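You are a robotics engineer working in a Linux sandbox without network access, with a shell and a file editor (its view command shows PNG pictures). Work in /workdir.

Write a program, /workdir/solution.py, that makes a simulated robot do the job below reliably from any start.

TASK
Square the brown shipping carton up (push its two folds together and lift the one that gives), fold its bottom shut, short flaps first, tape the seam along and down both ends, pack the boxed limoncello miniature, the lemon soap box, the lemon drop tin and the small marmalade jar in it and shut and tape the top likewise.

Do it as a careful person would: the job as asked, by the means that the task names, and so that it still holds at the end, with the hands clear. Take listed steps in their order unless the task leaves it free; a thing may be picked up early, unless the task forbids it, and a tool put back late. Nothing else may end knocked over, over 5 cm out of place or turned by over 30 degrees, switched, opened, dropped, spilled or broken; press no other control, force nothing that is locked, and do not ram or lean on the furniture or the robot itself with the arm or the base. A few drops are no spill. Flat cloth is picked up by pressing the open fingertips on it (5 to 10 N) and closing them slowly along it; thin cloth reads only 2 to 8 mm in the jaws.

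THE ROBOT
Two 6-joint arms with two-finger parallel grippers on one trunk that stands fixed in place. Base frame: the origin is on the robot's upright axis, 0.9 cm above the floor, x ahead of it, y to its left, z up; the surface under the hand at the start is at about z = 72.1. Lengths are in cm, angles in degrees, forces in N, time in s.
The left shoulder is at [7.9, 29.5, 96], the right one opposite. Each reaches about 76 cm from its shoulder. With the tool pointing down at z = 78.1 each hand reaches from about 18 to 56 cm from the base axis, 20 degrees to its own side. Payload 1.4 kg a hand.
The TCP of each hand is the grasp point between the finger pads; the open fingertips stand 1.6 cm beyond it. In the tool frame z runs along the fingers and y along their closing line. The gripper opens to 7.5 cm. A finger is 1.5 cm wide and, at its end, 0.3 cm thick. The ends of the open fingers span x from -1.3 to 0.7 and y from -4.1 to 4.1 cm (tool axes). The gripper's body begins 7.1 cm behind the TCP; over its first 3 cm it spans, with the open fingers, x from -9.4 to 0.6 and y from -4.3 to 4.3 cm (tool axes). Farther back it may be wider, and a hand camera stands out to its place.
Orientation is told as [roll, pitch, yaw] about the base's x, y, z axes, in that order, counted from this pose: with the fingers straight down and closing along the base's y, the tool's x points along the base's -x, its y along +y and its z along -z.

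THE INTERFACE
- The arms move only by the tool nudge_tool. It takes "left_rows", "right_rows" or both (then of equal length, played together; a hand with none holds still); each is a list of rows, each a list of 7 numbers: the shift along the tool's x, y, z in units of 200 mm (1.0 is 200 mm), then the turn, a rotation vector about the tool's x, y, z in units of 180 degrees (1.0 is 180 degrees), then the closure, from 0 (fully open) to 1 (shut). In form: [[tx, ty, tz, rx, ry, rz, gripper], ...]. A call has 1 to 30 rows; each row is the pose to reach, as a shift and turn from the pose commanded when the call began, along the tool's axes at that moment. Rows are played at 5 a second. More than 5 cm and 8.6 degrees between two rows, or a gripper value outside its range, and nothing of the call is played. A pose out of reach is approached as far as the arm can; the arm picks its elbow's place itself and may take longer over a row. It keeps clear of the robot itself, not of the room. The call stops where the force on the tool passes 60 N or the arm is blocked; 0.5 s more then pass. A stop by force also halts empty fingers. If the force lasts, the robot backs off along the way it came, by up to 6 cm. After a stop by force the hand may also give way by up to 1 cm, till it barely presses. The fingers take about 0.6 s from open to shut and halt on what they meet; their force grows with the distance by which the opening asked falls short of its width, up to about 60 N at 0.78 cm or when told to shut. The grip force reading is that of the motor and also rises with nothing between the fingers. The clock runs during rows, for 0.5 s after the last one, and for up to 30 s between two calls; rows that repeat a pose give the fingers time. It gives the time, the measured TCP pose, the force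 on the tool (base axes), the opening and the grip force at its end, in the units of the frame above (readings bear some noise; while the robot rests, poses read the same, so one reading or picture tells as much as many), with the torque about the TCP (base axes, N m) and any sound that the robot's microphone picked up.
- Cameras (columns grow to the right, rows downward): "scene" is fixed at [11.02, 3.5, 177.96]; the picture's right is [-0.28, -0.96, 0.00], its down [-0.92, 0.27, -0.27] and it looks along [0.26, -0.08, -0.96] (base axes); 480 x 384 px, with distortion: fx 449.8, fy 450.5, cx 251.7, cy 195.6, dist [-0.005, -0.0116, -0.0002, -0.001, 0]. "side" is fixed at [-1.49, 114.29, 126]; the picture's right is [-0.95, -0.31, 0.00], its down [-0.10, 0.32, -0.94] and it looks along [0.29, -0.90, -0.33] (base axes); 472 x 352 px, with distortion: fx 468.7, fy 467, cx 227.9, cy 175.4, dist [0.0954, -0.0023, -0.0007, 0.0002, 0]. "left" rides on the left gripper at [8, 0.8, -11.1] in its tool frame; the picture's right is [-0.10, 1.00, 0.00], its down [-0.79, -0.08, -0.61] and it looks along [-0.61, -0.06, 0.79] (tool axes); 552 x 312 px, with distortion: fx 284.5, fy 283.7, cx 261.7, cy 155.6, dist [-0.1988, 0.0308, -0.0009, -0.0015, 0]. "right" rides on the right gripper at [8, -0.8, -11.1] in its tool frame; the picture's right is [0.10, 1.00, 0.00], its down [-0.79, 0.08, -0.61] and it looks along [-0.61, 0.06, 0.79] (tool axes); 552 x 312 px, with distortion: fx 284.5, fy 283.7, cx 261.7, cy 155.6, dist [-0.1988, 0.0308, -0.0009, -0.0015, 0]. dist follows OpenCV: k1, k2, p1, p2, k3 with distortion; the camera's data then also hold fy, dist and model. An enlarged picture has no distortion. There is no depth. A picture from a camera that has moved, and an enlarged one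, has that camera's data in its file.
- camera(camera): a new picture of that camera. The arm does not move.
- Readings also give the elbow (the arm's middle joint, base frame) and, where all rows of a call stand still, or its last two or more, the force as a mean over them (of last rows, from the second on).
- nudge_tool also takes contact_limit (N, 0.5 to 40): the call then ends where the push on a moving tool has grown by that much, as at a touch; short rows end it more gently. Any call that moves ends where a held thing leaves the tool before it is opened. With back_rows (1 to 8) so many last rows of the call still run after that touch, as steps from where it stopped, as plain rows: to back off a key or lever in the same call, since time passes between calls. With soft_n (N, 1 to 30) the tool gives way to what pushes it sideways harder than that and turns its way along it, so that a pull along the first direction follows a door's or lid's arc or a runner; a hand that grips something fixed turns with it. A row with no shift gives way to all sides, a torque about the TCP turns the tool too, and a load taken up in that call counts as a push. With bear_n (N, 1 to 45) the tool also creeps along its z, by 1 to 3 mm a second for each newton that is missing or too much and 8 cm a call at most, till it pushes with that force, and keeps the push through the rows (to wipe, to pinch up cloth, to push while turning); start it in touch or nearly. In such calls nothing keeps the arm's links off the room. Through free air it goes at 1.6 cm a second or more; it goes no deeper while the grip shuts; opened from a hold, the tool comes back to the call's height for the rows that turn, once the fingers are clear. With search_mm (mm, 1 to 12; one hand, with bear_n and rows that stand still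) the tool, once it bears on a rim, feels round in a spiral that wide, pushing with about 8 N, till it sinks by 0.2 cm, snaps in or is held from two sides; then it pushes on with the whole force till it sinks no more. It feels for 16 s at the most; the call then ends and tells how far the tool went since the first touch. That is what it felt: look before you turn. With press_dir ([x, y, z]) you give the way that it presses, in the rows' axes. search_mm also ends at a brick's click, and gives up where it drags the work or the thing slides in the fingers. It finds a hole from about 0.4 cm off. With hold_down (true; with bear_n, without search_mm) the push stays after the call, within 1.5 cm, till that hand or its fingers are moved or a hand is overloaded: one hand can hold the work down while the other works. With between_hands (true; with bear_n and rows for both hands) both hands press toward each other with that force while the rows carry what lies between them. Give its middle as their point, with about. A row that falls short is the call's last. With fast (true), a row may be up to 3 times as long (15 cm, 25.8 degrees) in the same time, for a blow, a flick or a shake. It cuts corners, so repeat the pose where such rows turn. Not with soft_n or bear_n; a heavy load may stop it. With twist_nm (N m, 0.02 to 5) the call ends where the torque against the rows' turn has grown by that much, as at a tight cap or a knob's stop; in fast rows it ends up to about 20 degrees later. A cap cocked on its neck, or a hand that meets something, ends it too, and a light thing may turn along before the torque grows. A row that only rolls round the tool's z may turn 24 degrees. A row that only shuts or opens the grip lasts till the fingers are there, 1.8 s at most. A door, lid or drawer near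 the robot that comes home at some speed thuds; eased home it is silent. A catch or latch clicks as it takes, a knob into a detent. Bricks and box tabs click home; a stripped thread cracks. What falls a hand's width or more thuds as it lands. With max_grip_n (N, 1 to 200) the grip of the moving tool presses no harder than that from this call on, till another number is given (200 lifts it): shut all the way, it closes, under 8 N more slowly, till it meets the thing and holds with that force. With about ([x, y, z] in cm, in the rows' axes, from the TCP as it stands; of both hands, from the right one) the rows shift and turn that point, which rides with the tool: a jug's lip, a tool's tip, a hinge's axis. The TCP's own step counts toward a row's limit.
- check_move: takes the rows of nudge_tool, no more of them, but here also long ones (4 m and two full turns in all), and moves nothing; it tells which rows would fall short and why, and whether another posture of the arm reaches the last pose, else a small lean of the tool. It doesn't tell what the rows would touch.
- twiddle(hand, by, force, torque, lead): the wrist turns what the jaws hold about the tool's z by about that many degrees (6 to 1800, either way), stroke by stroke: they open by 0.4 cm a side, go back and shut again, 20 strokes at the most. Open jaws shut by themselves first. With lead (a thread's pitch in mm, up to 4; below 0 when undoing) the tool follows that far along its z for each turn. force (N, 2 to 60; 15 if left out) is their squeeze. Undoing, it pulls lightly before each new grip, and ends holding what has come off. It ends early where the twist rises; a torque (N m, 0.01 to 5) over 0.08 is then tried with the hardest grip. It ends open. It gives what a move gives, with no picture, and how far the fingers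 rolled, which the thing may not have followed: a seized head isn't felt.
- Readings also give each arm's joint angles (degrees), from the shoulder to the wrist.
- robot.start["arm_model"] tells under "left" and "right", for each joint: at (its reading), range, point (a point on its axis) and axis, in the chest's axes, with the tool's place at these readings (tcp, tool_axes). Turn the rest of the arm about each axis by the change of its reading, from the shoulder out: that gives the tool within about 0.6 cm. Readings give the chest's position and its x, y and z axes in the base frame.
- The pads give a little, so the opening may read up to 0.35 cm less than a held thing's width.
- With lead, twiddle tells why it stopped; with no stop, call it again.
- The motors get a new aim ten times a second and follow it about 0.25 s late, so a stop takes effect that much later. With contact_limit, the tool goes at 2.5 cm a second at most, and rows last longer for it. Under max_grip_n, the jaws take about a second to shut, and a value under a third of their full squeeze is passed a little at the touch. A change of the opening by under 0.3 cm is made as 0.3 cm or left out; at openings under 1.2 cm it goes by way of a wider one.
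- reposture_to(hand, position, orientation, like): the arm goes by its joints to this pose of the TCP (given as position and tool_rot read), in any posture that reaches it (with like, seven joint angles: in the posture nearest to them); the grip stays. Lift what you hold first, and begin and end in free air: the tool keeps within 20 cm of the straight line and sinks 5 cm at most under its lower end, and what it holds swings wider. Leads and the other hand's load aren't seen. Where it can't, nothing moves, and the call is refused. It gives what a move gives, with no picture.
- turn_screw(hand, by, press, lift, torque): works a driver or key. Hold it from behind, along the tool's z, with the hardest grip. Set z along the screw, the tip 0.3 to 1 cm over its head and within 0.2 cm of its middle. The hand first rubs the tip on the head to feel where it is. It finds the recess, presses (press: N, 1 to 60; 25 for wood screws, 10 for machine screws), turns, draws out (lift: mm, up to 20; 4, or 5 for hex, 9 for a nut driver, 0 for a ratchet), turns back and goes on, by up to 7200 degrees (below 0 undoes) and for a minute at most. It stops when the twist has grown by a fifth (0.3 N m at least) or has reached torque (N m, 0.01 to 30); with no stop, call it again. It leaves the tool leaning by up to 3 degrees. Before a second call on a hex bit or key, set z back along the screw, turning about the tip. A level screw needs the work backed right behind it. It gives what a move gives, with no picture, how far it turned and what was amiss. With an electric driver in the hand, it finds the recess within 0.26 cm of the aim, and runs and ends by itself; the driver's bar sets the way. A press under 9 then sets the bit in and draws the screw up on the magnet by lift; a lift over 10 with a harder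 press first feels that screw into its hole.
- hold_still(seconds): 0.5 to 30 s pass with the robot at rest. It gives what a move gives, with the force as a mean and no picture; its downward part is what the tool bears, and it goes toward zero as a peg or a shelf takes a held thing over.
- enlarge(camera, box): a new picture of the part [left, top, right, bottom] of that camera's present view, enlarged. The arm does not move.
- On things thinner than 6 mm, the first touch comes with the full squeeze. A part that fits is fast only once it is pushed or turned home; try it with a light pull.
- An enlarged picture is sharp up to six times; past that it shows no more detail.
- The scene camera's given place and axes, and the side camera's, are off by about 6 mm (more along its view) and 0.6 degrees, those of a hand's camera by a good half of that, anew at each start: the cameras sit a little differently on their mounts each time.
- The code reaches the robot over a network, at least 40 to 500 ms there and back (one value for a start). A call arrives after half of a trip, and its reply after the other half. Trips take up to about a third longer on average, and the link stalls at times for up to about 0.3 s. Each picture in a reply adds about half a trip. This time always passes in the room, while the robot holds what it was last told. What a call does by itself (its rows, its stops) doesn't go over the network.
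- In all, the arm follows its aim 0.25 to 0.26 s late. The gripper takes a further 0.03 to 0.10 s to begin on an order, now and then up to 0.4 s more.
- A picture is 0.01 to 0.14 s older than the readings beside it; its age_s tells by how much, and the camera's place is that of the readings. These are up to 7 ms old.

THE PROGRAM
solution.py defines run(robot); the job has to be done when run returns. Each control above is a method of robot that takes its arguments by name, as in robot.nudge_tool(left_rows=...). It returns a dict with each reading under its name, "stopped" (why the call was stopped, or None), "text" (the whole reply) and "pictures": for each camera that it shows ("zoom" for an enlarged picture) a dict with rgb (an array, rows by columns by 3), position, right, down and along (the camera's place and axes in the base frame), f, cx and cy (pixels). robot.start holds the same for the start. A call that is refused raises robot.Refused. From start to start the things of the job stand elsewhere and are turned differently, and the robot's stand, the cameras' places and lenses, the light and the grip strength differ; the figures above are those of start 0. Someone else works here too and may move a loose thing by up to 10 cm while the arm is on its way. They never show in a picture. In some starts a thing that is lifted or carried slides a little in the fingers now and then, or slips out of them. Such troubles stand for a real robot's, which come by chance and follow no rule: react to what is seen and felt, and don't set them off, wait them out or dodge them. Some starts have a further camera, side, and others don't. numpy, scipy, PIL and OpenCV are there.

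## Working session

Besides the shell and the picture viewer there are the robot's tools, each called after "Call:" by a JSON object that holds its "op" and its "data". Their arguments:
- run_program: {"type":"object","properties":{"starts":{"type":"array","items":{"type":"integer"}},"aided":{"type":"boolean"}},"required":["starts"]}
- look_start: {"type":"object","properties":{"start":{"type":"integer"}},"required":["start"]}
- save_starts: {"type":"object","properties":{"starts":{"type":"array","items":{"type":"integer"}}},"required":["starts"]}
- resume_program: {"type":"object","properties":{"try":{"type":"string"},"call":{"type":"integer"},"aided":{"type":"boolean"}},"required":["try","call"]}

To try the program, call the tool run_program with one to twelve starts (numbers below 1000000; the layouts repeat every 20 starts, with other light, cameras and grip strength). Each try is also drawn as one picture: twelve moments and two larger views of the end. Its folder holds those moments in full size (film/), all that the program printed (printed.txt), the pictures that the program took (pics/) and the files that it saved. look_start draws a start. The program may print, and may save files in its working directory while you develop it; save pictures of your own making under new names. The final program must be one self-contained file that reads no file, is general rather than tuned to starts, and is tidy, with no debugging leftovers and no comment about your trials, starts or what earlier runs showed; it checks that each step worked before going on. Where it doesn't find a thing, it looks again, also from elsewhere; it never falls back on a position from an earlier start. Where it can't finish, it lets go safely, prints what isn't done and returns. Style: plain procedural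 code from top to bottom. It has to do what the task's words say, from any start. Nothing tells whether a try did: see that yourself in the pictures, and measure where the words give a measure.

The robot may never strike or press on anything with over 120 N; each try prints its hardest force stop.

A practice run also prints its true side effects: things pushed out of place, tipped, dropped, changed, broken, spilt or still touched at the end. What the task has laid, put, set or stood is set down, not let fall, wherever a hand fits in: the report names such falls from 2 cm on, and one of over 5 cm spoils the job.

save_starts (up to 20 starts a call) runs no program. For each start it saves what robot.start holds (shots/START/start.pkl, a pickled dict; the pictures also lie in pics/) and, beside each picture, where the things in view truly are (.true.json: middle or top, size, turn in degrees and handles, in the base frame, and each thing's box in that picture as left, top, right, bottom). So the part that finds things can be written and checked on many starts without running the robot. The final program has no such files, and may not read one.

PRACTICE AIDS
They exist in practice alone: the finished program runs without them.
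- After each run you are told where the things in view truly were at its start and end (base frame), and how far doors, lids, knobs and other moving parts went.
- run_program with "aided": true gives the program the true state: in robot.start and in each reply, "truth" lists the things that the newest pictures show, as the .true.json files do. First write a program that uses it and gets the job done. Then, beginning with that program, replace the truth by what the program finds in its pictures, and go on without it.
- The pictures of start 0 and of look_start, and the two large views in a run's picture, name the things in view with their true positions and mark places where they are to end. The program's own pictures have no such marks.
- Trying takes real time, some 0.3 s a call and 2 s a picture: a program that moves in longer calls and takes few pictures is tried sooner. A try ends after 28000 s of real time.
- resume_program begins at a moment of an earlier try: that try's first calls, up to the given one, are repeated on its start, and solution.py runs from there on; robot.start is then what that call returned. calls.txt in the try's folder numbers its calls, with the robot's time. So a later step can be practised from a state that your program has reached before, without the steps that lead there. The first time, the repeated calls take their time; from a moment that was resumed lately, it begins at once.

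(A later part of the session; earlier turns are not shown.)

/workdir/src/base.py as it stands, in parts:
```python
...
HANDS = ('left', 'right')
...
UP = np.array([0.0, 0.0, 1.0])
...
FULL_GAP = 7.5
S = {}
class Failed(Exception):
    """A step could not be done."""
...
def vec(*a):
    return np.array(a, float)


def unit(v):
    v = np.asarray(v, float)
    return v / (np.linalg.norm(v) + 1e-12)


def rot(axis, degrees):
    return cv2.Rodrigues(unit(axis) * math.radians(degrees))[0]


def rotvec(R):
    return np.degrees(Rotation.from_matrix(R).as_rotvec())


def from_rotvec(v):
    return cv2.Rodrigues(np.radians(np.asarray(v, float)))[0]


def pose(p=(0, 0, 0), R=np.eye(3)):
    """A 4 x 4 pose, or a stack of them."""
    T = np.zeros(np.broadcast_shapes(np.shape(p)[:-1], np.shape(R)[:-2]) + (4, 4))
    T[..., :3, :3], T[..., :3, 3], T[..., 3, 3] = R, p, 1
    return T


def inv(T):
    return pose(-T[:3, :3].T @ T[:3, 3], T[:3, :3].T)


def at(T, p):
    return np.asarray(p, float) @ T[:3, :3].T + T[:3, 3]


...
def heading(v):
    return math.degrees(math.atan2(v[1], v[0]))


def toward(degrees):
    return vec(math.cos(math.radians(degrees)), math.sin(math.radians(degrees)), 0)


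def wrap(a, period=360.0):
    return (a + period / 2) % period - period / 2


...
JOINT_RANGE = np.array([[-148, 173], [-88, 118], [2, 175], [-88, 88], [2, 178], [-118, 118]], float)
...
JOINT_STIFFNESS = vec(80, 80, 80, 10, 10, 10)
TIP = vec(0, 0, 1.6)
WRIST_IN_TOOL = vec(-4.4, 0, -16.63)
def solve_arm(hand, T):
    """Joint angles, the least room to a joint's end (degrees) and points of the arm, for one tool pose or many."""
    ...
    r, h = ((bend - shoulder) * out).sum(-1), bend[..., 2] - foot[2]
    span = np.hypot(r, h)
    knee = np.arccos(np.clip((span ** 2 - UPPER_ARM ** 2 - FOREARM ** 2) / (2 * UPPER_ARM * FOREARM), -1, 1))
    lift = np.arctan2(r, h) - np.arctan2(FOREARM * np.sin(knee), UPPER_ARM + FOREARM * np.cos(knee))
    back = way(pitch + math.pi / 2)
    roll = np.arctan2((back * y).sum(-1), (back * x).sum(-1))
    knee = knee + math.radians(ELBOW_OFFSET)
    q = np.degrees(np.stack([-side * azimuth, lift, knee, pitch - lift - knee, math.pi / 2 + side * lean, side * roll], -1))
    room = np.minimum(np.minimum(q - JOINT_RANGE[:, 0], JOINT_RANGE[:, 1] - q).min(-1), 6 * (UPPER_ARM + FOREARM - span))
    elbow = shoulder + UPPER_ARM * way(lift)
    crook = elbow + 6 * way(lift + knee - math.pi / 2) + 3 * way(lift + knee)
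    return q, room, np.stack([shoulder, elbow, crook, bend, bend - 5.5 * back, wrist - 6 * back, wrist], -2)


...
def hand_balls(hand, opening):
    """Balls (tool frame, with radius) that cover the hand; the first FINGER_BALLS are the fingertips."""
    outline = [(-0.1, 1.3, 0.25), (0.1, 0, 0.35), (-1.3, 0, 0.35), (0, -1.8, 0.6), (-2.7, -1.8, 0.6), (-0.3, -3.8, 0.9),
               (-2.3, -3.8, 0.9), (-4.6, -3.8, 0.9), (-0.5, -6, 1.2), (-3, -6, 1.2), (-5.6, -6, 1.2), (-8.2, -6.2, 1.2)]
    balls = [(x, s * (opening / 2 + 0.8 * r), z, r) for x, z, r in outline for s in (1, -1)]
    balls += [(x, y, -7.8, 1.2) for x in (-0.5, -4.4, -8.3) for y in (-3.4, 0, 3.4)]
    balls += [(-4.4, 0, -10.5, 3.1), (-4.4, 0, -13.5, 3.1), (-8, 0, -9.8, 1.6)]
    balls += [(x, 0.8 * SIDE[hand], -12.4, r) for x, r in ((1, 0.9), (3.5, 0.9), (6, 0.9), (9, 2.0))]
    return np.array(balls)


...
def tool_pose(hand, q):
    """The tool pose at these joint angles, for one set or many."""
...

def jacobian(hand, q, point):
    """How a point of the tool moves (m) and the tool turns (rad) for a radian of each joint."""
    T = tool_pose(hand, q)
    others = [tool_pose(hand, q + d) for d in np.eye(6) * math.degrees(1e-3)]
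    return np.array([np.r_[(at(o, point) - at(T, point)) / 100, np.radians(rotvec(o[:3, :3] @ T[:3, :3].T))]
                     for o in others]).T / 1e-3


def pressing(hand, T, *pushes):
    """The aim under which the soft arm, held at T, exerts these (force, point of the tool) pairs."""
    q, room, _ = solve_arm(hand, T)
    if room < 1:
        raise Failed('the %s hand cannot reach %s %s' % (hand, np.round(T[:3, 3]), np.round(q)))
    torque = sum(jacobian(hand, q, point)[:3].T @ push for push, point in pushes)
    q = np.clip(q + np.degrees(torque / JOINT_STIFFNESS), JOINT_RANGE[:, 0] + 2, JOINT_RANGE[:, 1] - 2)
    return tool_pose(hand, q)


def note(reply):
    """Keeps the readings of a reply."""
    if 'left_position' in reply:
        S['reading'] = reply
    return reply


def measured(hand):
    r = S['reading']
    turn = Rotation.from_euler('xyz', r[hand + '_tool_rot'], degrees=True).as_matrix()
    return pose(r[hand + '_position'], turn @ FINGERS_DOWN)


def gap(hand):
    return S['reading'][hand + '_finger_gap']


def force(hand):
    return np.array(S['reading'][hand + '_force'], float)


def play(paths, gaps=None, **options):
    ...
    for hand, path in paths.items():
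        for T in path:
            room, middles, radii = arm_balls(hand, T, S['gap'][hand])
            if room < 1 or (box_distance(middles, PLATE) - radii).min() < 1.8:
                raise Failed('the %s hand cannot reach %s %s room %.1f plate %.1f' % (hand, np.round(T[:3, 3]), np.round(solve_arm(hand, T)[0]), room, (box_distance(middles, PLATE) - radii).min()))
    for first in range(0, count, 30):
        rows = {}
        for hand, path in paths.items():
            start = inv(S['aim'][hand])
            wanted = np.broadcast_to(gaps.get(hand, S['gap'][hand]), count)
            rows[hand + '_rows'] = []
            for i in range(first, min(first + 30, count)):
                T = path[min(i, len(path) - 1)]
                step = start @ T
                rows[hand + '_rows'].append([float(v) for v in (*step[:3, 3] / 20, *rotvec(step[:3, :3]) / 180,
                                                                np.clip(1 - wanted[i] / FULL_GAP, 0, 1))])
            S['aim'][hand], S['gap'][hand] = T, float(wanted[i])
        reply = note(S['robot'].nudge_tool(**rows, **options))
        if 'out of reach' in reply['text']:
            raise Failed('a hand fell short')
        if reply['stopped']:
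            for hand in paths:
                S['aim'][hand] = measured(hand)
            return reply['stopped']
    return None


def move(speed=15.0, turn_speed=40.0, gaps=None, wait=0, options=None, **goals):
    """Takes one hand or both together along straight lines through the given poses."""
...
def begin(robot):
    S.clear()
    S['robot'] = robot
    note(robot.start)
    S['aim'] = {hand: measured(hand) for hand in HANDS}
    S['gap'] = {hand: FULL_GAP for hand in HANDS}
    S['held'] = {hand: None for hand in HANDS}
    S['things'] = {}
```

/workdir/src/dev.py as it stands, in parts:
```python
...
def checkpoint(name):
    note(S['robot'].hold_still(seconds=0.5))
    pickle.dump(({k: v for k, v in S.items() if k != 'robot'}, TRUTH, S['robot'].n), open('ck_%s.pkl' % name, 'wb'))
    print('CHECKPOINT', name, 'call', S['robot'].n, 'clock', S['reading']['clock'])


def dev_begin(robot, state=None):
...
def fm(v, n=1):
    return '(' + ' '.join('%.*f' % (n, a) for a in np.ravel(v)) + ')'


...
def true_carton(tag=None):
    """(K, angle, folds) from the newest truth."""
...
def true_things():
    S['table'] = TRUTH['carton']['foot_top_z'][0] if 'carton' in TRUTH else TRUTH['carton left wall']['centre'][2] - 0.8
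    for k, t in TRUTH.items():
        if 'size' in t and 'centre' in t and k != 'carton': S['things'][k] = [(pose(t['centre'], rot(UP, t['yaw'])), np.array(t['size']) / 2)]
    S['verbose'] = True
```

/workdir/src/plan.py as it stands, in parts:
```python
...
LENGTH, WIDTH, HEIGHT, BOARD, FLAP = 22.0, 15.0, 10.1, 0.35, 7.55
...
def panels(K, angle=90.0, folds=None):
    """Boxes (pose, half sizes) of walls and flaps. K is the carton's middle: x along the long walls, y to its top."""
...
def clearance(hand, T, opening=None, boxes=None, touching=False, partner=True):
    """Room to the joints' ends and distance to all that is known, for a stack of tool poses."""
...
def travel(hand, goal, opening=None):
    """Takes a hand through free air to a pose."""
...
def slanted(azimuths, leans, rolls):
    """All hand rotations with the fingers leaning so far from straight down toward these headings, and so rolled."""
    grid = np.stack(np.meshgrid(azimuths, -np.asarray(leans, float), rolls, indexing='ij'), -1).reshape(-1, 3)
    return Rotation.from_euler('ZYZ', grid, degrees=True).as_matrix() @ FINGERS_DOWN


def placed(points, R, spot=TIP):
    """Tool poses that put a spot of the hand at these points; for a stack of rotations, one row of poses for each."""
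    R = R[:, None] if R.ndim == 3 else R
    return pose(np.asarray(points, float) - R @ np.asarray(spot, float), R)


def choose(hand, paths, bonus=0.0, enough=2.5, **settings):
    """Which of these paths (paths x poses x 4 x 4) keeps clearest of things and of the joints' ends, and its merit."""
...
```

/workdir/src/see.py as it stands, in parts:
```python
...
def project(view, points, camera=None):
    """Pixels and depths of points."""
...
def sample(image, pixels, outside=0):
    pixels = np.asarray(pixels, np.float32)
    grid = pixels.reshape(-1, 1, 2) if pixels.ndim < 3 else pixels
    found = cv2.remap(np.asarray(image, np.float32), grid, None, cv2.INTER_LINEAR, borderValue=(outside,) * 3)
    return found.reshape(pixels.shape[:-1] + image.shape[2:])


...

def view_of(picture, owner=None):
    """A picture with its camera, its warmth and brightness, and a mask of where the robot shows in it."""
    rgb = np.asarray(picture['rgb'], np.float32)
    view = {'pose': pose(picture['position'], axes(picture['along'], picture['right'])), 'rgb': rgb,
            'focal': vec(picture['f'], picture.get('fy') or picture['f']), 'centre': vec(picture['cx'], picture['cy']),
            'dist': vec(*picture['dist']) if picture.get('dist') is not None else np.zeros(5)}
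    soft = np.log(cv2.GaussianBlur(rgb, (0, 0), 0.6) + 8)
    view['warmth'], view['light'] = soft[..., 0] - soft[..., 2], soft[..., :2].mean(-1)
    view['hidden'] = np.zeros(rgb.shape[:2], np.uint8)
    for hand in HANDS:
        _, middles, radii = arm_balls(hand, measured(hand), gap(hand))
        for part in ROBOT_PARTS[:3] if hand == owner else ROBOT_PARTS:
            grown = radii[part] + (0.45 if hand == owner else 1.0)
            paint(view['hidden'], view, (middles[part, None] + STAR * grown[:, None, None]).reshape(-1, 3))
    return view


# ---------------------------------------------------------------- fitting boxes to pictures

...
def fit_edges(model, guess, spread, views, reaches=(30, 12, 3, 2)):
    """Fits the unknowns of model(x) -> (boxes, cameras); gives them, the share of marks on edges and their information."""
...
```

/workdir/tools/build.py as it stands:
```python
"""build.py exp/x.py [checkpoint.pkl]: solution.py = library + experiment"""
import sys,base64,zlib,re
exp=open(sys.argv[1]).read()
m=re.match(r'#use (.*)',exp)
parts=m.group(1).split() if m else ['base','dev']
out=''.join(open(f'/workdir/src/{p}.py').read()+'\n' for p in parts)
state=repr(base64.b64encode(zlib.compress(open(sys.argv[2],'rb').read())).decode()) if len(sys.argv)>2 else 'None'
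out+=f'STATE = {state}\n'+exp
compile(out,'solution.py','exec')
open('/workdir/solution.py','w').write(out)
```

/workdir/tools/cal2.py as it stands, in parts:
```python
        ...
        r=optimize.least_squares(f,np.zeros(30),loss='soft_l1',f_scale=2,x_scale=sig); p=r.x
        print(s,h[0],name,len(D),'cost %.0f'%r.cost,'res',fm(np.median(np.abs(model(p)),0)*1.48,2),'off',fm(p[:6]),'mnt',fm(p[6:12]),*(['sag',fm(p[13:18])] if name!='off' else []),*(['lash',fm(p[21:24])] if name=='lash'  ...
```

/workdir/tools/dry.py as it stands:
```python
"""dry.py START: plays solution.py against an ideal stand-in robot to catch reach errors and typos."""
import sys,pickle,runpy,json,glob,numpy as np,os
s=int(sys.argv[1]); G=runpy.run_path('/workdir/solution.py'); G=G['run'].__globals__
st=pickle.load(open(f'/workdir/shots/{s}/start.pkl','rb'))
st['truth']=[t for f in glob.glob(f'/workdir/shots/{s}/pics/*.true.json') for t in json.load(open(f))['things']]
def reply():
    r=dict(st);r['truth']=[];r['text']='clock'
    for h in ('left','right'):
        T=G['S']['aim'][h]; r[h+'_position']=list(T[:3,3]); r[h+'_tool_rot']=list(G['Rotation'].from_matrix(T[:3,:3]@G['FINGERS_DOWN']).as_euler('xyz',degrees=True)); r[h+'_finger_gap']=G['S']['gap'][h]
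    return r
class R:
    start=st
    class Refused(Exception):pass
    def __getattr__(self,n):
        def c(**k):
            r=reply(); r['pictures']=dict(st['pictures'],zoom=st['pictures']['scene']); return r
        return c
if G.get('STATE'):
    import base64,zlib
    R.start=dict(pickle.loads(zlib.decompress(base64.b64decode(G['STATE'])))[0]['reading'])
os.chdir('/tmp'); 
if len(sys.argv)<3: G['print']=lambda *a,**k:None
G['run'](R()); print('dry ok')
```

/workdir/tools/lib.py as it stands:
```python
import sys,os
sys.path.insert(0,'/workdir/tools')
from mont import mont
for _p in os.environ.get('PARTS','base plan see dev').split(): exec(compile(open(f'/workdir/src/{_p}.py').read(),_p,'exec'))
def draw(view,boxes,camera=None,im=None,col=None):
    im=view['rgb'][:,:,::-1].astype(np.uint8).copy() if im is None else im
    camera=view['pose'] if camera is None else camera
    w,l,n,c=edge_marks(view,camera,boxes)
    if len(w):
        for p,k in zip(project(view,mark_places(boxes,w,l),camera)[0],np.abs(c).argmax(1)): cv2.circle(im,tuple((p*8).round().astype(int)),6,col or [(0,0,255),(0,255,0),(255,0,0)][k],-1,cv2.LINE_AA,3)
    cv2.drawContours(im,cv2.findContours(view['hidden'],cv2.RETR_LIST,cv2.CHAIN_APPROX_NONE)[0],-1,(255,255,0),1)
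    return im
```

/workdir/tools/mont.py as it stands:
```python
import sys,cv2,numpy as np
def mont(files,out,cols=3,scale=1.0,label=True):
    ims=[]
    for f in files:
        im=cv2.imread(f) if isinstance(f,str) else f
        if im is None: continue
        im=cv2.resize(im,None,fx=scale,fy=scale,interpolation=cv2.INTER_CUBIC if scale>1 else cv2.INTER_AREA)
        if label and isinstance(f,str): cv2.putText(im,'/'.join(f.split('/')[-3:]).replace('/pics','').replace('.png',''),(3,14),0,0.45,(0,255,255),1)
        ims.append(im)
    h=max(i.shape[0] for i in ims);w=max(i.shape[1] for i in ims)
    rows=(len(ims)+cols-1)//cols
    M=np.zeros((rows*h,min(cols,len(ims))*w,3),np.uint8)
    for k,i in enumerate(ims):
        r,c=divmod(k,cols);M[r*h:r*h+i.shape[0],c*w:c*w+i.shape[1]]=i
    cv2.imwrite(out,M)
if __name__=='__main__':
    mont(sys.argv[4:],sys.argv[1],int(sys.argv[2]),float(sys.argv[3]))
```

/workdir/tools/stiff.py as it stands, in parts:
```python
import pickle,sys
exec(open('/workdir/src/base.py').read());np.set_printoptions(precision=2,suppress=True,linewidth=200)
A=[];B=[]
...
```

View /workdir/view/a.png

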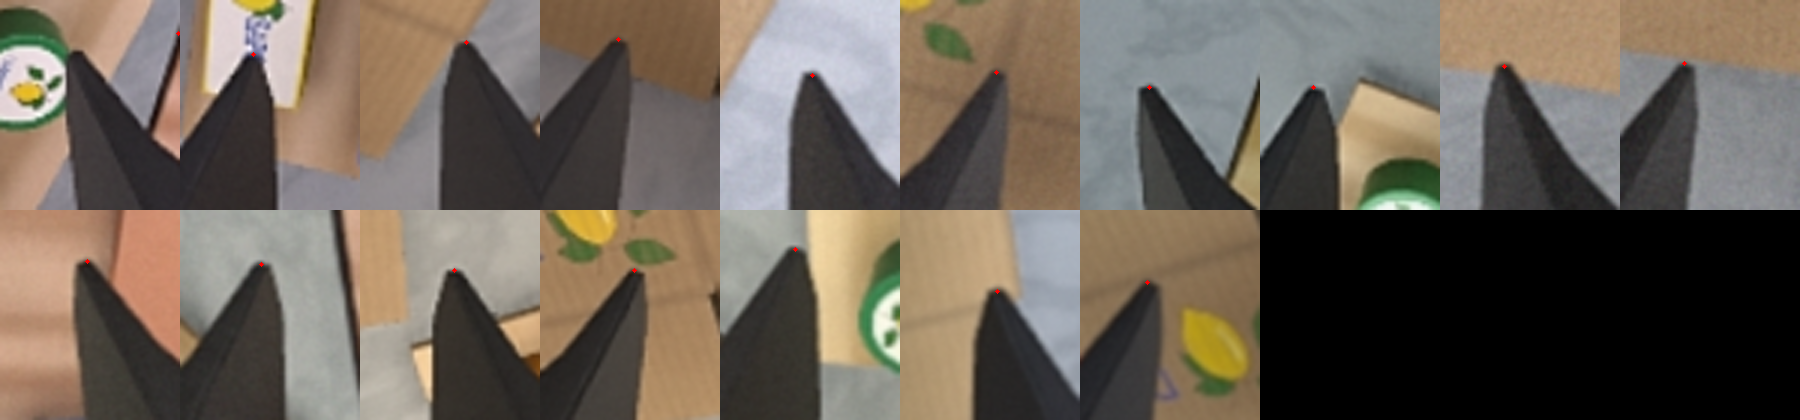

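```bash
cd /workdir; python3 - <<'E'
s=open('src/base.py').read()
s=s.replace("TIP = vec(0, 0, 1.6)","TIP = vec(0.5, 0, 1.6)\nSAG = vec(0, 2.5, 0.3, 4.5, 3, 0)")
s=s.replace("[(-0.1, 1.3, 0.25), (0.1, 0, 0.35), (-1.3, 0, 0.35), (0, -1.8, 0.6), (-2.7, -1.8, 0.6), (-0.3, -3.8, 0.9),","[(0.45, 1.4, 0.2), (0.3, 0, 0.3), (-1, 0, 0.3), (0.1, -1.8, 0.55), (-2.6, -1.8, 0.55), (-0.3, -3.8, 0.9),")
s=s.replace("    room = np.minimum(np.minimum(q - JOINT_RANGE[:, 0], JOINT_RANGE[:, 1] - q).min(-1),","    ends = JOINT_RANGE + np.abs(S['offsets'][hand])[:, None] * (1, -1)\n    room = np.minimum(np.minimum(q - ends[:, 0], ends[:, 1] - q).min(-1),")
a=s.index('def jacobian('); b=s.index('def pressing(')
s=s[:a]+'''def jacobian(hand, q, point):
    """How far a point of the tool moves (m) for a radian of each joint."""
    T = tool_pose(hand, q[..., None, :] + np.eye(7, 6) * math.degrees(1e-3))
    places = T[..., :3, :3] @ point + T[..., :3, 3]
    return (places[..., :6, :] - places[..., 6:, :]) * 10


def corrected(hand, T, sense=1):
    """The true pose for one that the motors read; with sense -1, the reverse."""
    q = solve_arm(hand, T)[0]
    return tool_pose(hand, q + sense * (S['offsets'][hand] - SAG * jacobian(hand, q, vec(-3, 0, -10))[..., 2]))


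'''+s[b:]
s=s.replace("jacobian(hand, q, point)[:3].T @ push","jacobian(hand, q, point) @ push")
s=s.replace("def measured(hand):\n","def read_pose(hand):\n").replace("def gap(hand):","def measured(hand):\n    return corrected(hand, read_pose(hand))\n\n\ndef gap(hand):")
s=s.replace("start = inv(S['aim'][hand])","start = inv(S['sent'][hand])").replace("                step = start @ T\n","                S['sent'][hand] = corrected(hand, T, -1)\n                step = start @ S['sent'][hand]\n")
s=s.replace("                S['aim'][hand] = measured(hand)\n","                S['aim'][hand], S['sent'][hand] = measured(hand), read_pose(hand)\n")
s=s.replace("    S['aim'] = {hand: measured(hand) for hand in HANDS}\n","    S['offsets'] = {hand: np.zeros(6) for hand in HANDS}\n    S['mounts'] = {camera: np.eye(4) for camera in HANDS + ('scene',)}\n    S['sent'] = {hand: read_pose(hand) for hand in HANDS}\n    S['aim'] = {hand: measured(hand) for hand in HANDS}\n")
open('src/base.py','w').write(s)
s=open('src/see.py').read()
s=s.replace("def view_of(picture, owner=None):","def view_of(picture, owner):")
s=s.replace("    soft = np.log(cv2","""    view['owner'] = owner
    if owner in HANDS:
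        view['read'] = read_pose(owner)
    view['given'] = inv(view.get('read', np.eye(4))) @ view['pose']
    view['pose'] = camera_pose(view)
    soft = np.log(cv2""")
s=s.replace("def view_of(","""def camera_pose(view):
    carrier = corrected(view['owner'], view['read']) if view['owner'] in HANDS else np.eye(4)
    return carrier @ view['given'] @ S['mounts'][view['owner']]


def view_of(""")
s=s.replace("""# ---------------------------------------------------------------- fitting""",'''def look(camera='scene', middle=None, radius=26.0):
    """A new view; of the scene camera, enlarged round a point if one is given."""
    if middle is None:
        return view_of(S['robot'].camera(camera=camera)['pictures'][camera], camera)
    whole = view_of(S['robot'].start['pictures']['scene'], 'scene') if 'whole' not in S else S['whole']
    pixel, depth = project(whole, middle)
    size = vec(*whole['rgb'].shape[1::-1])
    half = size * min(0.5, whole['focal'][0] * radius / depth / size.min())
    pixel = np.clip(pixel, half, size - half)
    box = [int(v) for v in np.r_[pixel - half, pixel + half]]
    return view_of(S['robot'].enlarge(camera='scene', box=box)['pictures']['zoom'], 'scene')


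MAP_CELL = 0.5
MAP = np.stack(np.meshgrid(np.arange(-5, 105, MAP_CELL), np.arange(-105, 65, MAP_CELL), 0.0, indexing='ij'), -1)[:, :, 0]


def from_above(view, image, height, outside=0):
    """An image of the view laid on the map, as if all that it shows lay at this height."""
    return sample(image, project(view, MAP + UP * height)[0], outside)


def stamp(yaw, low, high):
    """A turned rectangle, given by two corners, as a kernel that takes the mean over the map."""
    cells = np.arange(-60, 61) * MAP_CELL
    local = np.stack(np.meshgrid(cells, cells, indexing='ij'), -1) @ rot(UP, yaw)[:2, :2]
    inside = ((local >= low) & (local <= high)).all(-1).astype(np.float32)
    return inside / inside.sum()


def mean_over(image, kernel):
    return cv2.filter2D(np.asarray(image, np.float32), -1, kernel, borderType=cv2.BORDER_CONSTANT)


# ---------------------------------------------------------------- fitting''')
open('src/see.py','w').write(s)
E
cat > src/find.py <<'E'
# ---------------------------------------------------------------- finding the flat carton, and calibration on it

FLAT_ANGLE = 2.0


def lying(x, y, yaw, angle, table):
    """The pose of the carton as it lies on its front wall."""
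    return pose((x, y, table + BOARD + WIDTH / 2 * math.sin(math.radians(angle))), rot(UP, yaw))


def bench_colour(view):
    """Warmth of the bare bench top in this view."""
    near = (np.abs(MAP[..., :2] - (52, -15)) < (20, 35)).all(-1) & (from_above(view, view['hidden'], S['table'], 1) == 0)
    counts, steps = np.histogram(from_above(view, view['warmth'], S['table'])[near], 40, (-0.4, 0.4))
    return steps[np.argmax(ndimage.gaussian_filter1d(counts * 1.0, 1.5))] + 0.01


def find_flat_carton(view):
    """Pose of the flat carton, the bench height by its size, and how well it fits."""
    z = S['table'] + 1
    seen = from_above(view, view['hidden'], z, 1) == 0
    warmth = from_above(view, view['warmth'], z) - bench_colour(view)
    light = from_above(view, view['light'], z) - np.percentile(view['light'], 75)
    card = np.where((warmth > 0.3) & (warmth < 1.1) & (light > -0.6), 1.0, -1.0) * seen
    tries = []
    for yaw in range(0, 180, 4):
        inner, outer = stamp(yaw, (-18.5, -12.5), (18.5, 12.5)), stamp(yaw, (-22.5, -16.5), (22.5, 16.5))
        merit = mean_over(card, 2.0 * (inner > 0) - (outer > 0))
        tries.append((merit.max(), yaw, *MAP[np.unravel_index(merit.argmax(), merit.shape)][:2]))
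    _, yaw, x, y = max(tries)
    print_of = [np.std(warmth[seen & (np.linalg.norm(MAP - vec(x, y, 0) - s * 7 * toward(yaw), axis=-1) < 6)]) for s in (1, -1)]
    yaw = wrap(yaw + 180 * (print_of[1] > print_of[0]))
    found, share, _ = fit_edges(lambda v: (list(panels(lying(*v[:3], FLAT_ANGLE, v[3]), FLAT_ANGLE).values()), [view['pose']]),
                                (x, y, yaw, S['table']), (1, 1, 3, 1), [view], (10, 3, 2))
    return lying(*found[:3], FLAT_ANGLE, found[3]), found[3], share


def fingertip_pixels(views):
    """Where the tips of the open fingers show in the views of one hand: (point of the tool, pixel) pairs."""
    light, pairs = np.median([v['light'] for v in views], 0), []
    for side in (1, -1):
        tip = vec(0.7, 3.87 * side, 1.6)
        corner = project(views[0], tip, views[0]['given'])[0].astype(int) - 32
        patch = light[corner[1]:corner[1] + 75, corner[0]:corner[0] + 64]
        dark, bright = np.percentile(patch[50:], 10), np.median(patch[:25])
        labels, count = ndimage.label(patch < (dark + bright) / 2)
        rows, columns = np.nonzero(labels == 1 + np.argmax(np.bincount(labels[-1], minlength=2)[1:]))
        if bright - dark > 0.3 and len(rows) and rows.min() > 1:
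            pairs.append((tip, corner + vec(columns[rows <= rows.min() + 1].mean(), rows.min() - 0.5)))
    return pairs


def viewpoints(hand, target, count):
    """Clear hand poses, as unlike each other as may be, from which the hand's camera sees a point."""
    q = np.random.default_rng(0).uniform((-40, -30, 35, -75, 30, -105), (85, 80, 150, 78, 150, 105), (250000, 6))
    T = tool_pose(hand, q)
    sight = target - T[:, :3, 3] - T[:, :3, :3] @ vec(8, 0, -11.1)
    far = np.linalg.norm(sight, axis=1)
    good = ((T[:, :3, :3] @ unit((-0.5, 0, 0.87)) * sight).sum(1) > 0.99 * far) & (far > 25) & (far < 36) & (-sight[:, 2] > 0.6 * far)
    q, T = q[good], T[good]
    q = q[(clearance(hand, T, FULL_GAP)[1] > 5) & (np.abs(solve_arm(hand, T)[0] - q).max(1) < 1)]
    if len(q) < count:
        raise Failed('the %s hand gets no view of the carton' % hand)
    picks = [np.argmin(q[:, 5])]
    while len(picks) < count:
        picks.append(np.argmax(np.linalg.norm((q[:, None] - q[picks]) / q.std(0), axis=2).min(1)))
    return tool_pose(hand, q[sorted(picks, key=lambda i: q[i, 5])])


def small_move(v):
    return pose(v[:3], from_rotvec(v[3:6]))


def adjust(K, views):
    """Finds joint offsets, camera mounts and bench height from views of the flat carton; gives the carton's pose."""
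    boxes, fixes = list(panels(K, FLAT_ANGLE).values()), []
    for view in views:
        x, share, information = fit_edges(lambda v: (boxes, [view['pose'] @ small_move(v)]), np.zeros(6), (1.5, 1.5, 1.5, 4, 4, 4),
                                          [view], (45, 20, 8, 3, 2))
        if share > 0.5:
            fixes.append((view, inv(view['pose'] @ small_move(x)) @ K, np.linalg.cholesky(information).T))
    if any(sum(view['owner'] == hand for view, _, _ in fixes) < 3 for hand in HANDS):
        raise Failed('the hand cameras do not show the carton well')
    own = {hand: [view for view in views if view['owner'] == hand] for hand in HANDS}
    tips = [(own[hand][0], *pair) for hand in HANDS for pair in fingertip_pixels(own[hand])]
    guess = np.r_[K[:2, 3], heading(K[:3, 0]), S['table'], np.zeros(30)]
    spread = np.r_[2, 2, 3, 2, np.tile((0.7, 0.8, 0.9, 2.5, 2.5, 2.5), 2), np.tile((0.3, 0.3, 0.45, 0.35, 0.35, 0.35), 3) * np.repeat((1, 1, 1.6), 6)]

    def take(x):
        S['offsets'] = {'left': x[4:10], 'right': x[10:16]}
        S['mounts'] = {'left': small_move(x[16:]), 'right': small_move(x[22:]), 'scene': small_move(x[28:])}
        S['table'] = x[3]
        return lying(*x[:3], FLAT_ANGLE, x[3])

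    def misfit(x):
        back, parts = inv(take(x)), [(x - guess) / spread]
        for view, carton_seen, weight in fixes:
            miss = carton_seen @ back @ camera_pose(view)
            parts.append(weight @ np.r_[miss[:3, 3], rotvec(miss[:3, :3])])
        for view, tip, pixel in tips:
            parts.append(project(view, tip, view['given'] @ S['mounts'][view['owner']])[0] - pixel)
        return np.concatenate(parts)

    found = optimize.least_squares(misfit, guess, loss='soft_l1', f_scale=2, x_scale=spread, max_nfev=15)
    if S.get('verbose'):
        print('   calibrated on', len(fixes), 'of', len(views), 'tips', len(tips), 'cost %.0f' % found.cost, 'table %.2f' % found.x[3], np.round(found.x[4:16], 1))
    return take(found.x)


def park(*hands):
    for hand in hands:
        travel(hand, tool_pose(hand, vec(-25, -25, 85, 70, 90, 0)))


def calibrate(K):
    """Looks at the flat carton from many postures, to learn where the hands and cameras truly are."""
    views = []
    for hand in HANDS:
        for T in viewpoints(hand, K[:3, 3], 9):
            travel(hand, T, FULL_GAP)
            note(S['robot'].hold_still(seconds=0.5))
            views.append(look(hand))
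        park(hand)
    views.append(look('scene', K[:3, 3]))
    S['views'] = views
    K = adjust(K, views)
    S['aim'] = {hand: corrected(hand, S['sent'][hand]) for hand in HANDS}
    return K
E
sed -i "s/'base plan see dev'/'base plan see find dev'/" tools/lib.py; cat >> tools/lib.py <<'E'
class Rb:
    def __init__(s,st): s.start=st
def load(s):
    st=pickle.load(open(f'/workdir/shots/{s}/start.pkl','rb')); begin(Rb(st)); S['table']=72.7; return st
E
cat > tools/cal3.py <<'E'
from lib import *
import time
for s in (5,11,15):
    K,out=pickle.load(open(f'runs/019_start{s}/views.pkl','rb'))
    for k in range(3):
        load(s); S['verbose']=1; V=[]
        for h,p,r in out[:2]+out[2+k::3]: S['reading']=r; V.append(view_of(p,h))
        t=time.time(); K1,S['table'],q=find_flat_carton(V[0]); t1=time.time()
        fingertip_pixels=lambda v:[]; adjust.__globals__['fingertip_pixels']=fingertip_pixels
        K2=adjust(K1,V[1:]); print(s,'%.2f'%q,K1[:3,3]-K[:3,3],K2[:3,3]-K[:3,3],'%.1f'%(heading(K2[:3,0])-heading(K[:3,0])),'t %.1f %.1f'%(t1-t,time.time()-t1))
E
python3 tools/cal3.py
```

```text
   calibrated on 17 of 17 tips 0 cost 26 table 72.33 [-0.2 -0.8 -0.4  1.6  2.7  1.3  0.3 -1.   0.1 -1.2 -1.2  1.5]
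5 1.00 [-0.46  1.49 -0.08] [ 0.27  0.79 -0.1 ] 0.9 t 0.3 3.7
   calibrated on 17 of 17 tips 0 cost 25 table 72.14 [-0.1 -0.7  0.   1.1  2.6  1.1  0.3 -0.7  0.4 -1.6 -1.3  1.4]
5 1.00 [-0.46  1.49 -0.08] [ 0.09  0.66 -0.28] 0.8 t 0.3 4.0
   calibrated on 17 of 17 tips 0 cost 28 table 72.22 [ 0.  -0.7 -0.3  1.3  2.5  1.2  0.1 -0.6  0.3 -1.3 -1.2  1.4]
5 1.00 [-0.46  1.49 -0.08] [ 0.02  0.44 -0.2 ] 0.6 t 0.3 3.7
   calibrated on 16 of 17 tips 0 cost 31 table 72.57 [ 0.2 -0.3 -0.7 -1.   0.5  5.  -0.5 -1.6  0.4 -0.6 -0.1 -3.7]
11 0.89 [0.49 0.86 0.12] [ 0.22 -0.47 -0.16] -0.6 t 0.2 3.6
   calibrated on 16 of 17 tips 0 cost 36 table 72.17 [ 0.1 -0.4  0.7 -2.1  0.5  5.   0.2 -0.8  0.3 -1.2 -0.  -3. ]
11 0.89 [0.49 0.86 0.12] [ 0.17 -0.04 -0.56] -0.4 t 0.2 3.8
   calibrated on 17 of 17 tips 0 cost 36 table 72.53 [ 0.2 -0.9  0.4 -1.6  0.3  5.1 -0.3 -1.4  0.5 -0.8 -0.  -3.6]
11 0.89 [0.49 0.86 0.12] [ 0.16 -0.31 -0.2 ] -0.4 t 0.2 4.0
   calibrated on 17 of 17 tips 0 cost 97 table 71.36 [-1.4 -0.1 -0.   3.3 -0.6 -1.3  0.4 -0.2  0.6 -1.6 -0.2  0.9]
15 1.00 [-0.15  0.72  0.46] [-0.36  0.27 -0.67] 0.3 t 0.2 3.8
   calibrated on 17 of 17 tips 0 cost 45 table 71.80 [-1.9 -0.2 -1.   4.3 -0.8 -1.3  0.4 -1.9  1.3 -1.7 -0.5  0.5]
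15 1.00 [-0.15  0.72  0.46] [-0.04  0.47 -0.24] 0.7 t 0.2 3.7
   calibrated on 16 of 17 tips 0 cost 70 table 71.34 [-1.5 -0.   0.4  2.5 -0.3 -1.4  0.1 -0.3  0.7 -1.8 -0.7  1. ]
15 1.00 [-0.15  0.72  0.46] [-0.2   0.4  -0.69] 0.2 t 0.2 3.7
```

```bash
cd /workdir; python3 - <<'E'
s=open('src/find.py').read()
s=s.replace("def adjust(K, views):","def adjust(K, views, reaches):").replace("""    for view in views:
        x, share, information""","""    for view in views:
        view['pose'] = camera_pose(view)
        x, share, information""").replace("[view], (45, 20, 8, 3, 2))","[view], reaches)")
s=s.replace("""    S['views'] = views
    K = adjust(K, views)
""","""    for reaches in ((45, 20, 8, 3, 2), (6, 3, 2, 2)):
        K = adjust(K, views, reaches)
""").replace("    S['aim'] = {hand: corrected(hand, S['sent'][hand]) for hand in HANDS}\n    return K","    S['aim'] = {hand: corrected(hand, S['sent'][hand]) for hand in HANDS}\n    return K, views")
open('src/find.py','w').write(s)
s=open('tools/dry.py').read()
s=s.replace("T=G['S']['aim'][h];","T=G['S']['sent'][h];").replace("os.chdir('/tmp'); ","os.chdir('/tmp'); G['adjust']=lambda K,*a:K")
open('tools/dry.py','w').write(s)
E
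cat > exp/e7.py <<'E'
#use base plan see find dev
def run(robot):
    robot=dev_begin(robot); true_things(); K0,_,_=true_carton('start'); print('true table',S['table'])
    S['things']['leaflet']=[(pose((95,-20,86)),vec(20,50,14))]
    park(*HANDS)
    K,S['table'],q=find_flat_carton(look()); K,views=calibrate(K); pickle.dump(views,open('views.pkl','wb'))
    print('carton error',K[:3,3]-K0[:3,3]); S['K']=K
    checkpoint('cal')
    for h,ps in (('left',[(33,-12),(45,3)]),('right',[(33,-25),(48,-41),(64,-22)])):
        for p in ps:
            P=placed([(*p,S['table']+z) for z in (5,0.7,-0.6)],slanted(range(-90,91,30),[20,35,50],[0]))
            k,_=choose(h,P,touching=True,opening=0.1)
            travel(h,P[k,0],0.1); move(speed=5,wait=1,**{h:P[k,1]}); a=at(measured(h),TIP)[2]; move(speed=2,wait=2,**{h:P[k,2]})
            print(h,p,'above %.2f touch %.2f'%(a-S['table'],at(measured(h),TIP)[2]-S['table']),fm(force(h),0)); move(**{h:P[k,0]})
        park(h)
E
python3 tools/build.py exp/e7.py && python3 tools/dry.py 15 2>&1| cut -c1-200 | tail -3
```

```text
dry ok
```

Call:
{"op": "run_program", "data": {"starts": [15], "aided": true}}

```text
start 15: the program ran to its end; ended at 181 s after 83 calls; force stops 0; side effects: none; picture: runs/020_start15/film.png
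truly, at the start (base frame, cm): brown shipping carton middle [49.6, -11.7, 72.2], turned -96.0 degrees; boxed limoncello miniature middle [62.2, 21.3, 74.7], turned 172.0 degrees; brown shipping carton inside top [45.1, -11.2, 79.9], turned -96.0 degrees; lemon soap box middle [63.9, 29.9, 74.3], turned 172.0 degrees; lemon drop tin middle [64.5, 9.8, 74.2], turned 169.0 degrees; small marmalade jar middle [55.7, 11.5, 74.8], turned 169.0 degrees; brown shipping carton front bottom flap middle [40.7, -10.8, 72.2], turned to 0.0 degrees (shut 90.0, open 0.0); brown shipping carton back bottom flap middle [39.2, -25.7, 73.1], turned to 0.0 degrees (shut 90.0, open 0.0); brown shipping carton left bottom flap middle [41.5, -7.3, 72.8], turned to 0.0 degrees (shut 90.0, open 0.0); brown shipping carton back wall middle [48.0, -26.6, 73.1], turned to 178.0 degrees (shut 90.0, open 0.0); brown shipping carton left wall middle [49.9, -8.2, 72.8], turned to 2.0 degrees (shut 90.0, open 0.0); terracotta tile middle [45.8, 64.3, 72.5], turned -88.0 degrees; brown shipping carton front top flap middle [58.4, -12.6, 72.2], turned to 0.0 degrees (shut 90.0, open 0.0); brown shipping carton left top flap middle [58.4, -9.1, 72.8], turned to 0.0 degrees (shut 90.0, open 0.0); brown shipping carton back top flap middle [56.9, -27.5, 73.1], turned to 0.0 degrees (shut 90.0, open 0.0); folded blue t-shirt middle [65.2, 64.1, 77.2], turned -87.0 degrees
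truly, at the end (base frame, cm): brown shipping carton middle [49.6, -11.7, 72.2], turned -96.0 degrees; boxed limoncello miniature middle [62.2, 21.3, 74.7], turned 172.0 degrees; brown shipping carton inside top [45.1, -11.2, 79.9], turned -96.0 degrees; lemon soap box middle [63.9, 29.9, 74.3], turned 172.0 degrees; lemon drop tin middle [64.5, 9.8, 74.2], turned 169.0 degrees; small marmalade jar middle [55.7, 11.5, 74.8], turned 169.0 degrees
truly, parts that move: brown shipping carton front bottom flap turns from 90 (shut) to 0 (open) degrees: 0 at the start, 0 to 0 on the way, 0 at the end; brown shipping carton back bottom flap turns from 90 (shut) to 0 (open) degrees: 0 at the start, 0 to 0 on the way, 0 at the end; brown shipping carton left bottom flap turns from 90 (shut) to 0 (open) degrees: 0 at the start, 0 to 0 on the way, 0 at the end; brown shipping carton back wall turns from 90 (shut) to 0 (open) degrees: 178 at the start, 178 to 178 on the way, 178 at the end; brown shipping carton left wall turns from 90 (shut) to 0 (open) degrees: 2 at the start, 2 to 2 on the way, 2 at the end; brown shipping carton front top flap turns from 90 (shut) to 0 (open) degrees: 0 at the start, 0 to 0 on the way, 0 at the end; brown shipping carton left top flap turns from 90 (shut) to 0 (open) degrees: 0 at the start, 0 to 0 on the way, 0 at the end; brown shipping carton back top flap turns from 90 (shut) to 0 (open) degrees: 0 at the start, 0 to 0 on the way, 0 at the end
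[0] start carton (48.8 -19.1 72.6) e az -96 z 0.00 fz -0.00 nz 1.00 ang 2.0  
true table 72.0
   calibrated on 19 of 19 tips 4 cost 60 table 71.58 [-2.1  0.1 -0.7  3.8 -0.6 -1.5  0.8 -1.4  1.1 -2.  -0.5  0.9]
   calibrated on 19 of 19 tips 4 cost 82 table 71.34 [-1.7  0.1 -0.1  2.8 -0.5 -1.7  0.2 -0.5  0.6 -1.8 -0.5  1. ]
carton error [-0.03  0.38 -0.7 ]
CHECKPOINT cal call 61 clock 123.4
   choose left 15 free 4.2 room 41 z [ 0.   -0.34 -0.94] q [ 56.  59.  75.  29.  79. -32.]
left (33, -12) above 0.81 touch 0.41 (-2 4 4)
   choose left 17 free 4.2 room 45 z [ 0.   -0.34 -0.94] q [ 33.  56.  81.  32.  73. -55.]
left (45, 3) above 0.99 touch 0.19 (-3 2 4)
   choose right 18 free 3.9 room 34 z [ 0.29 -0.5  -0.82] q [ 24.  30. 140.   6. 125.  83.]
right (33, -25) above 0.76 touch 0.34 (-4 1 13)
   choose right 19 free 4.2 room 64 z [ 0.34  0.   -0.94] q [-15.  47. 101.  13.  85. -14.]
right (48, -41) above 0.90 touch -0.10 (-2 1 3)
   choose right 8 free 2.1 room 33 z [ 0.57  0.   -0.82] q [ 9. 65. 68. 12. 95.  7.]
right (64, -22) above 0.93 touch -0.23 (-0 -0 1)
```

```bash
cd /workdir; cat > tools/cal4.py <<'E'
from lib import *
s,T,_=pickle.load(open('runs/020_start15/ck_cal.pkl','rb')); S.update(s); V=pickle.load(open('runs/020_start15/views.pkl','rb')); K=S['K']
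B=list(panels(K,2).values()); ims=[]
for v in V:
    v['pose']=camera_pose(v)
    x,q,I=fit_edges(lambda x:(B,[v['pose']@small_move(x)]),np.zeros(6),(1.5,1.5,1.5,4,4,4),[v],(6,3,2,2))
    print(v['owner'][0],fm(x),'%.2f'%q,end=' | '); ims.append(draw(v,B))
mont(ims[:9],'view/a.png',3,1)
E
python3 tools/cal4.py
```

```text
l (0.0 -0.5 0.2 -0.8 -0.1 0.1) 0.85 | l (0.2 -0.3 0.1 -0.2 -0.0 0.1) 0.95 | l (0.3 -0.3 0.1 -0.6 -0.6 0.1) 0.83 | l (0.2 -0.1 -0.2 -0.1 -0.3 -0.1) 0.88 | l (0.3 -0.2 -0.0 -0.3 -0.4 -0.5) 0.88 | l (-0.1 -0.3 -0.4 0.4 0.8 -0.1) 0.92 | l (-0.1 0.2 -0.0 0.0 0.1 -0.0) 0.94 | l (-0.5 0.2 -0.0 0.5 0.7 0.1) 0.85 | l (-0.1 0.2 0.2 0.3 0.2 0.0) 0.69 | r (-0.0 0.3 0.1 0.4 0.0 -0.2) 0.87 | r (0.1 0.1 0.2 0.2 0.0 -0.7) 1.00 | r (0.2 0.2 0.1 0.4 -0.2 -0.0) 0.84 | r (0.1 0.4 0.1 0.4 -0.2 -0.4) 0.67 | r (-0.3 -0.3 0.1 -0.1 0.5 -0.6) 0.77 | r (-0.3 -0.1 -0.0 -0.4 0.4 0.3) 0.90 | r (-0.3 0.0 0.1 -0.1 0.3 0.5) 0.89 | r (-0.1 -0.1 0.1 0.1 0.3 -0.3) 0.75 | r (-0.0 -0.0 -0.0 0.1 0.1 -0.3) 0.81 | s (-0.1 0.1 0.7 0.0 0.1 -0.4) 0.89 | 
```

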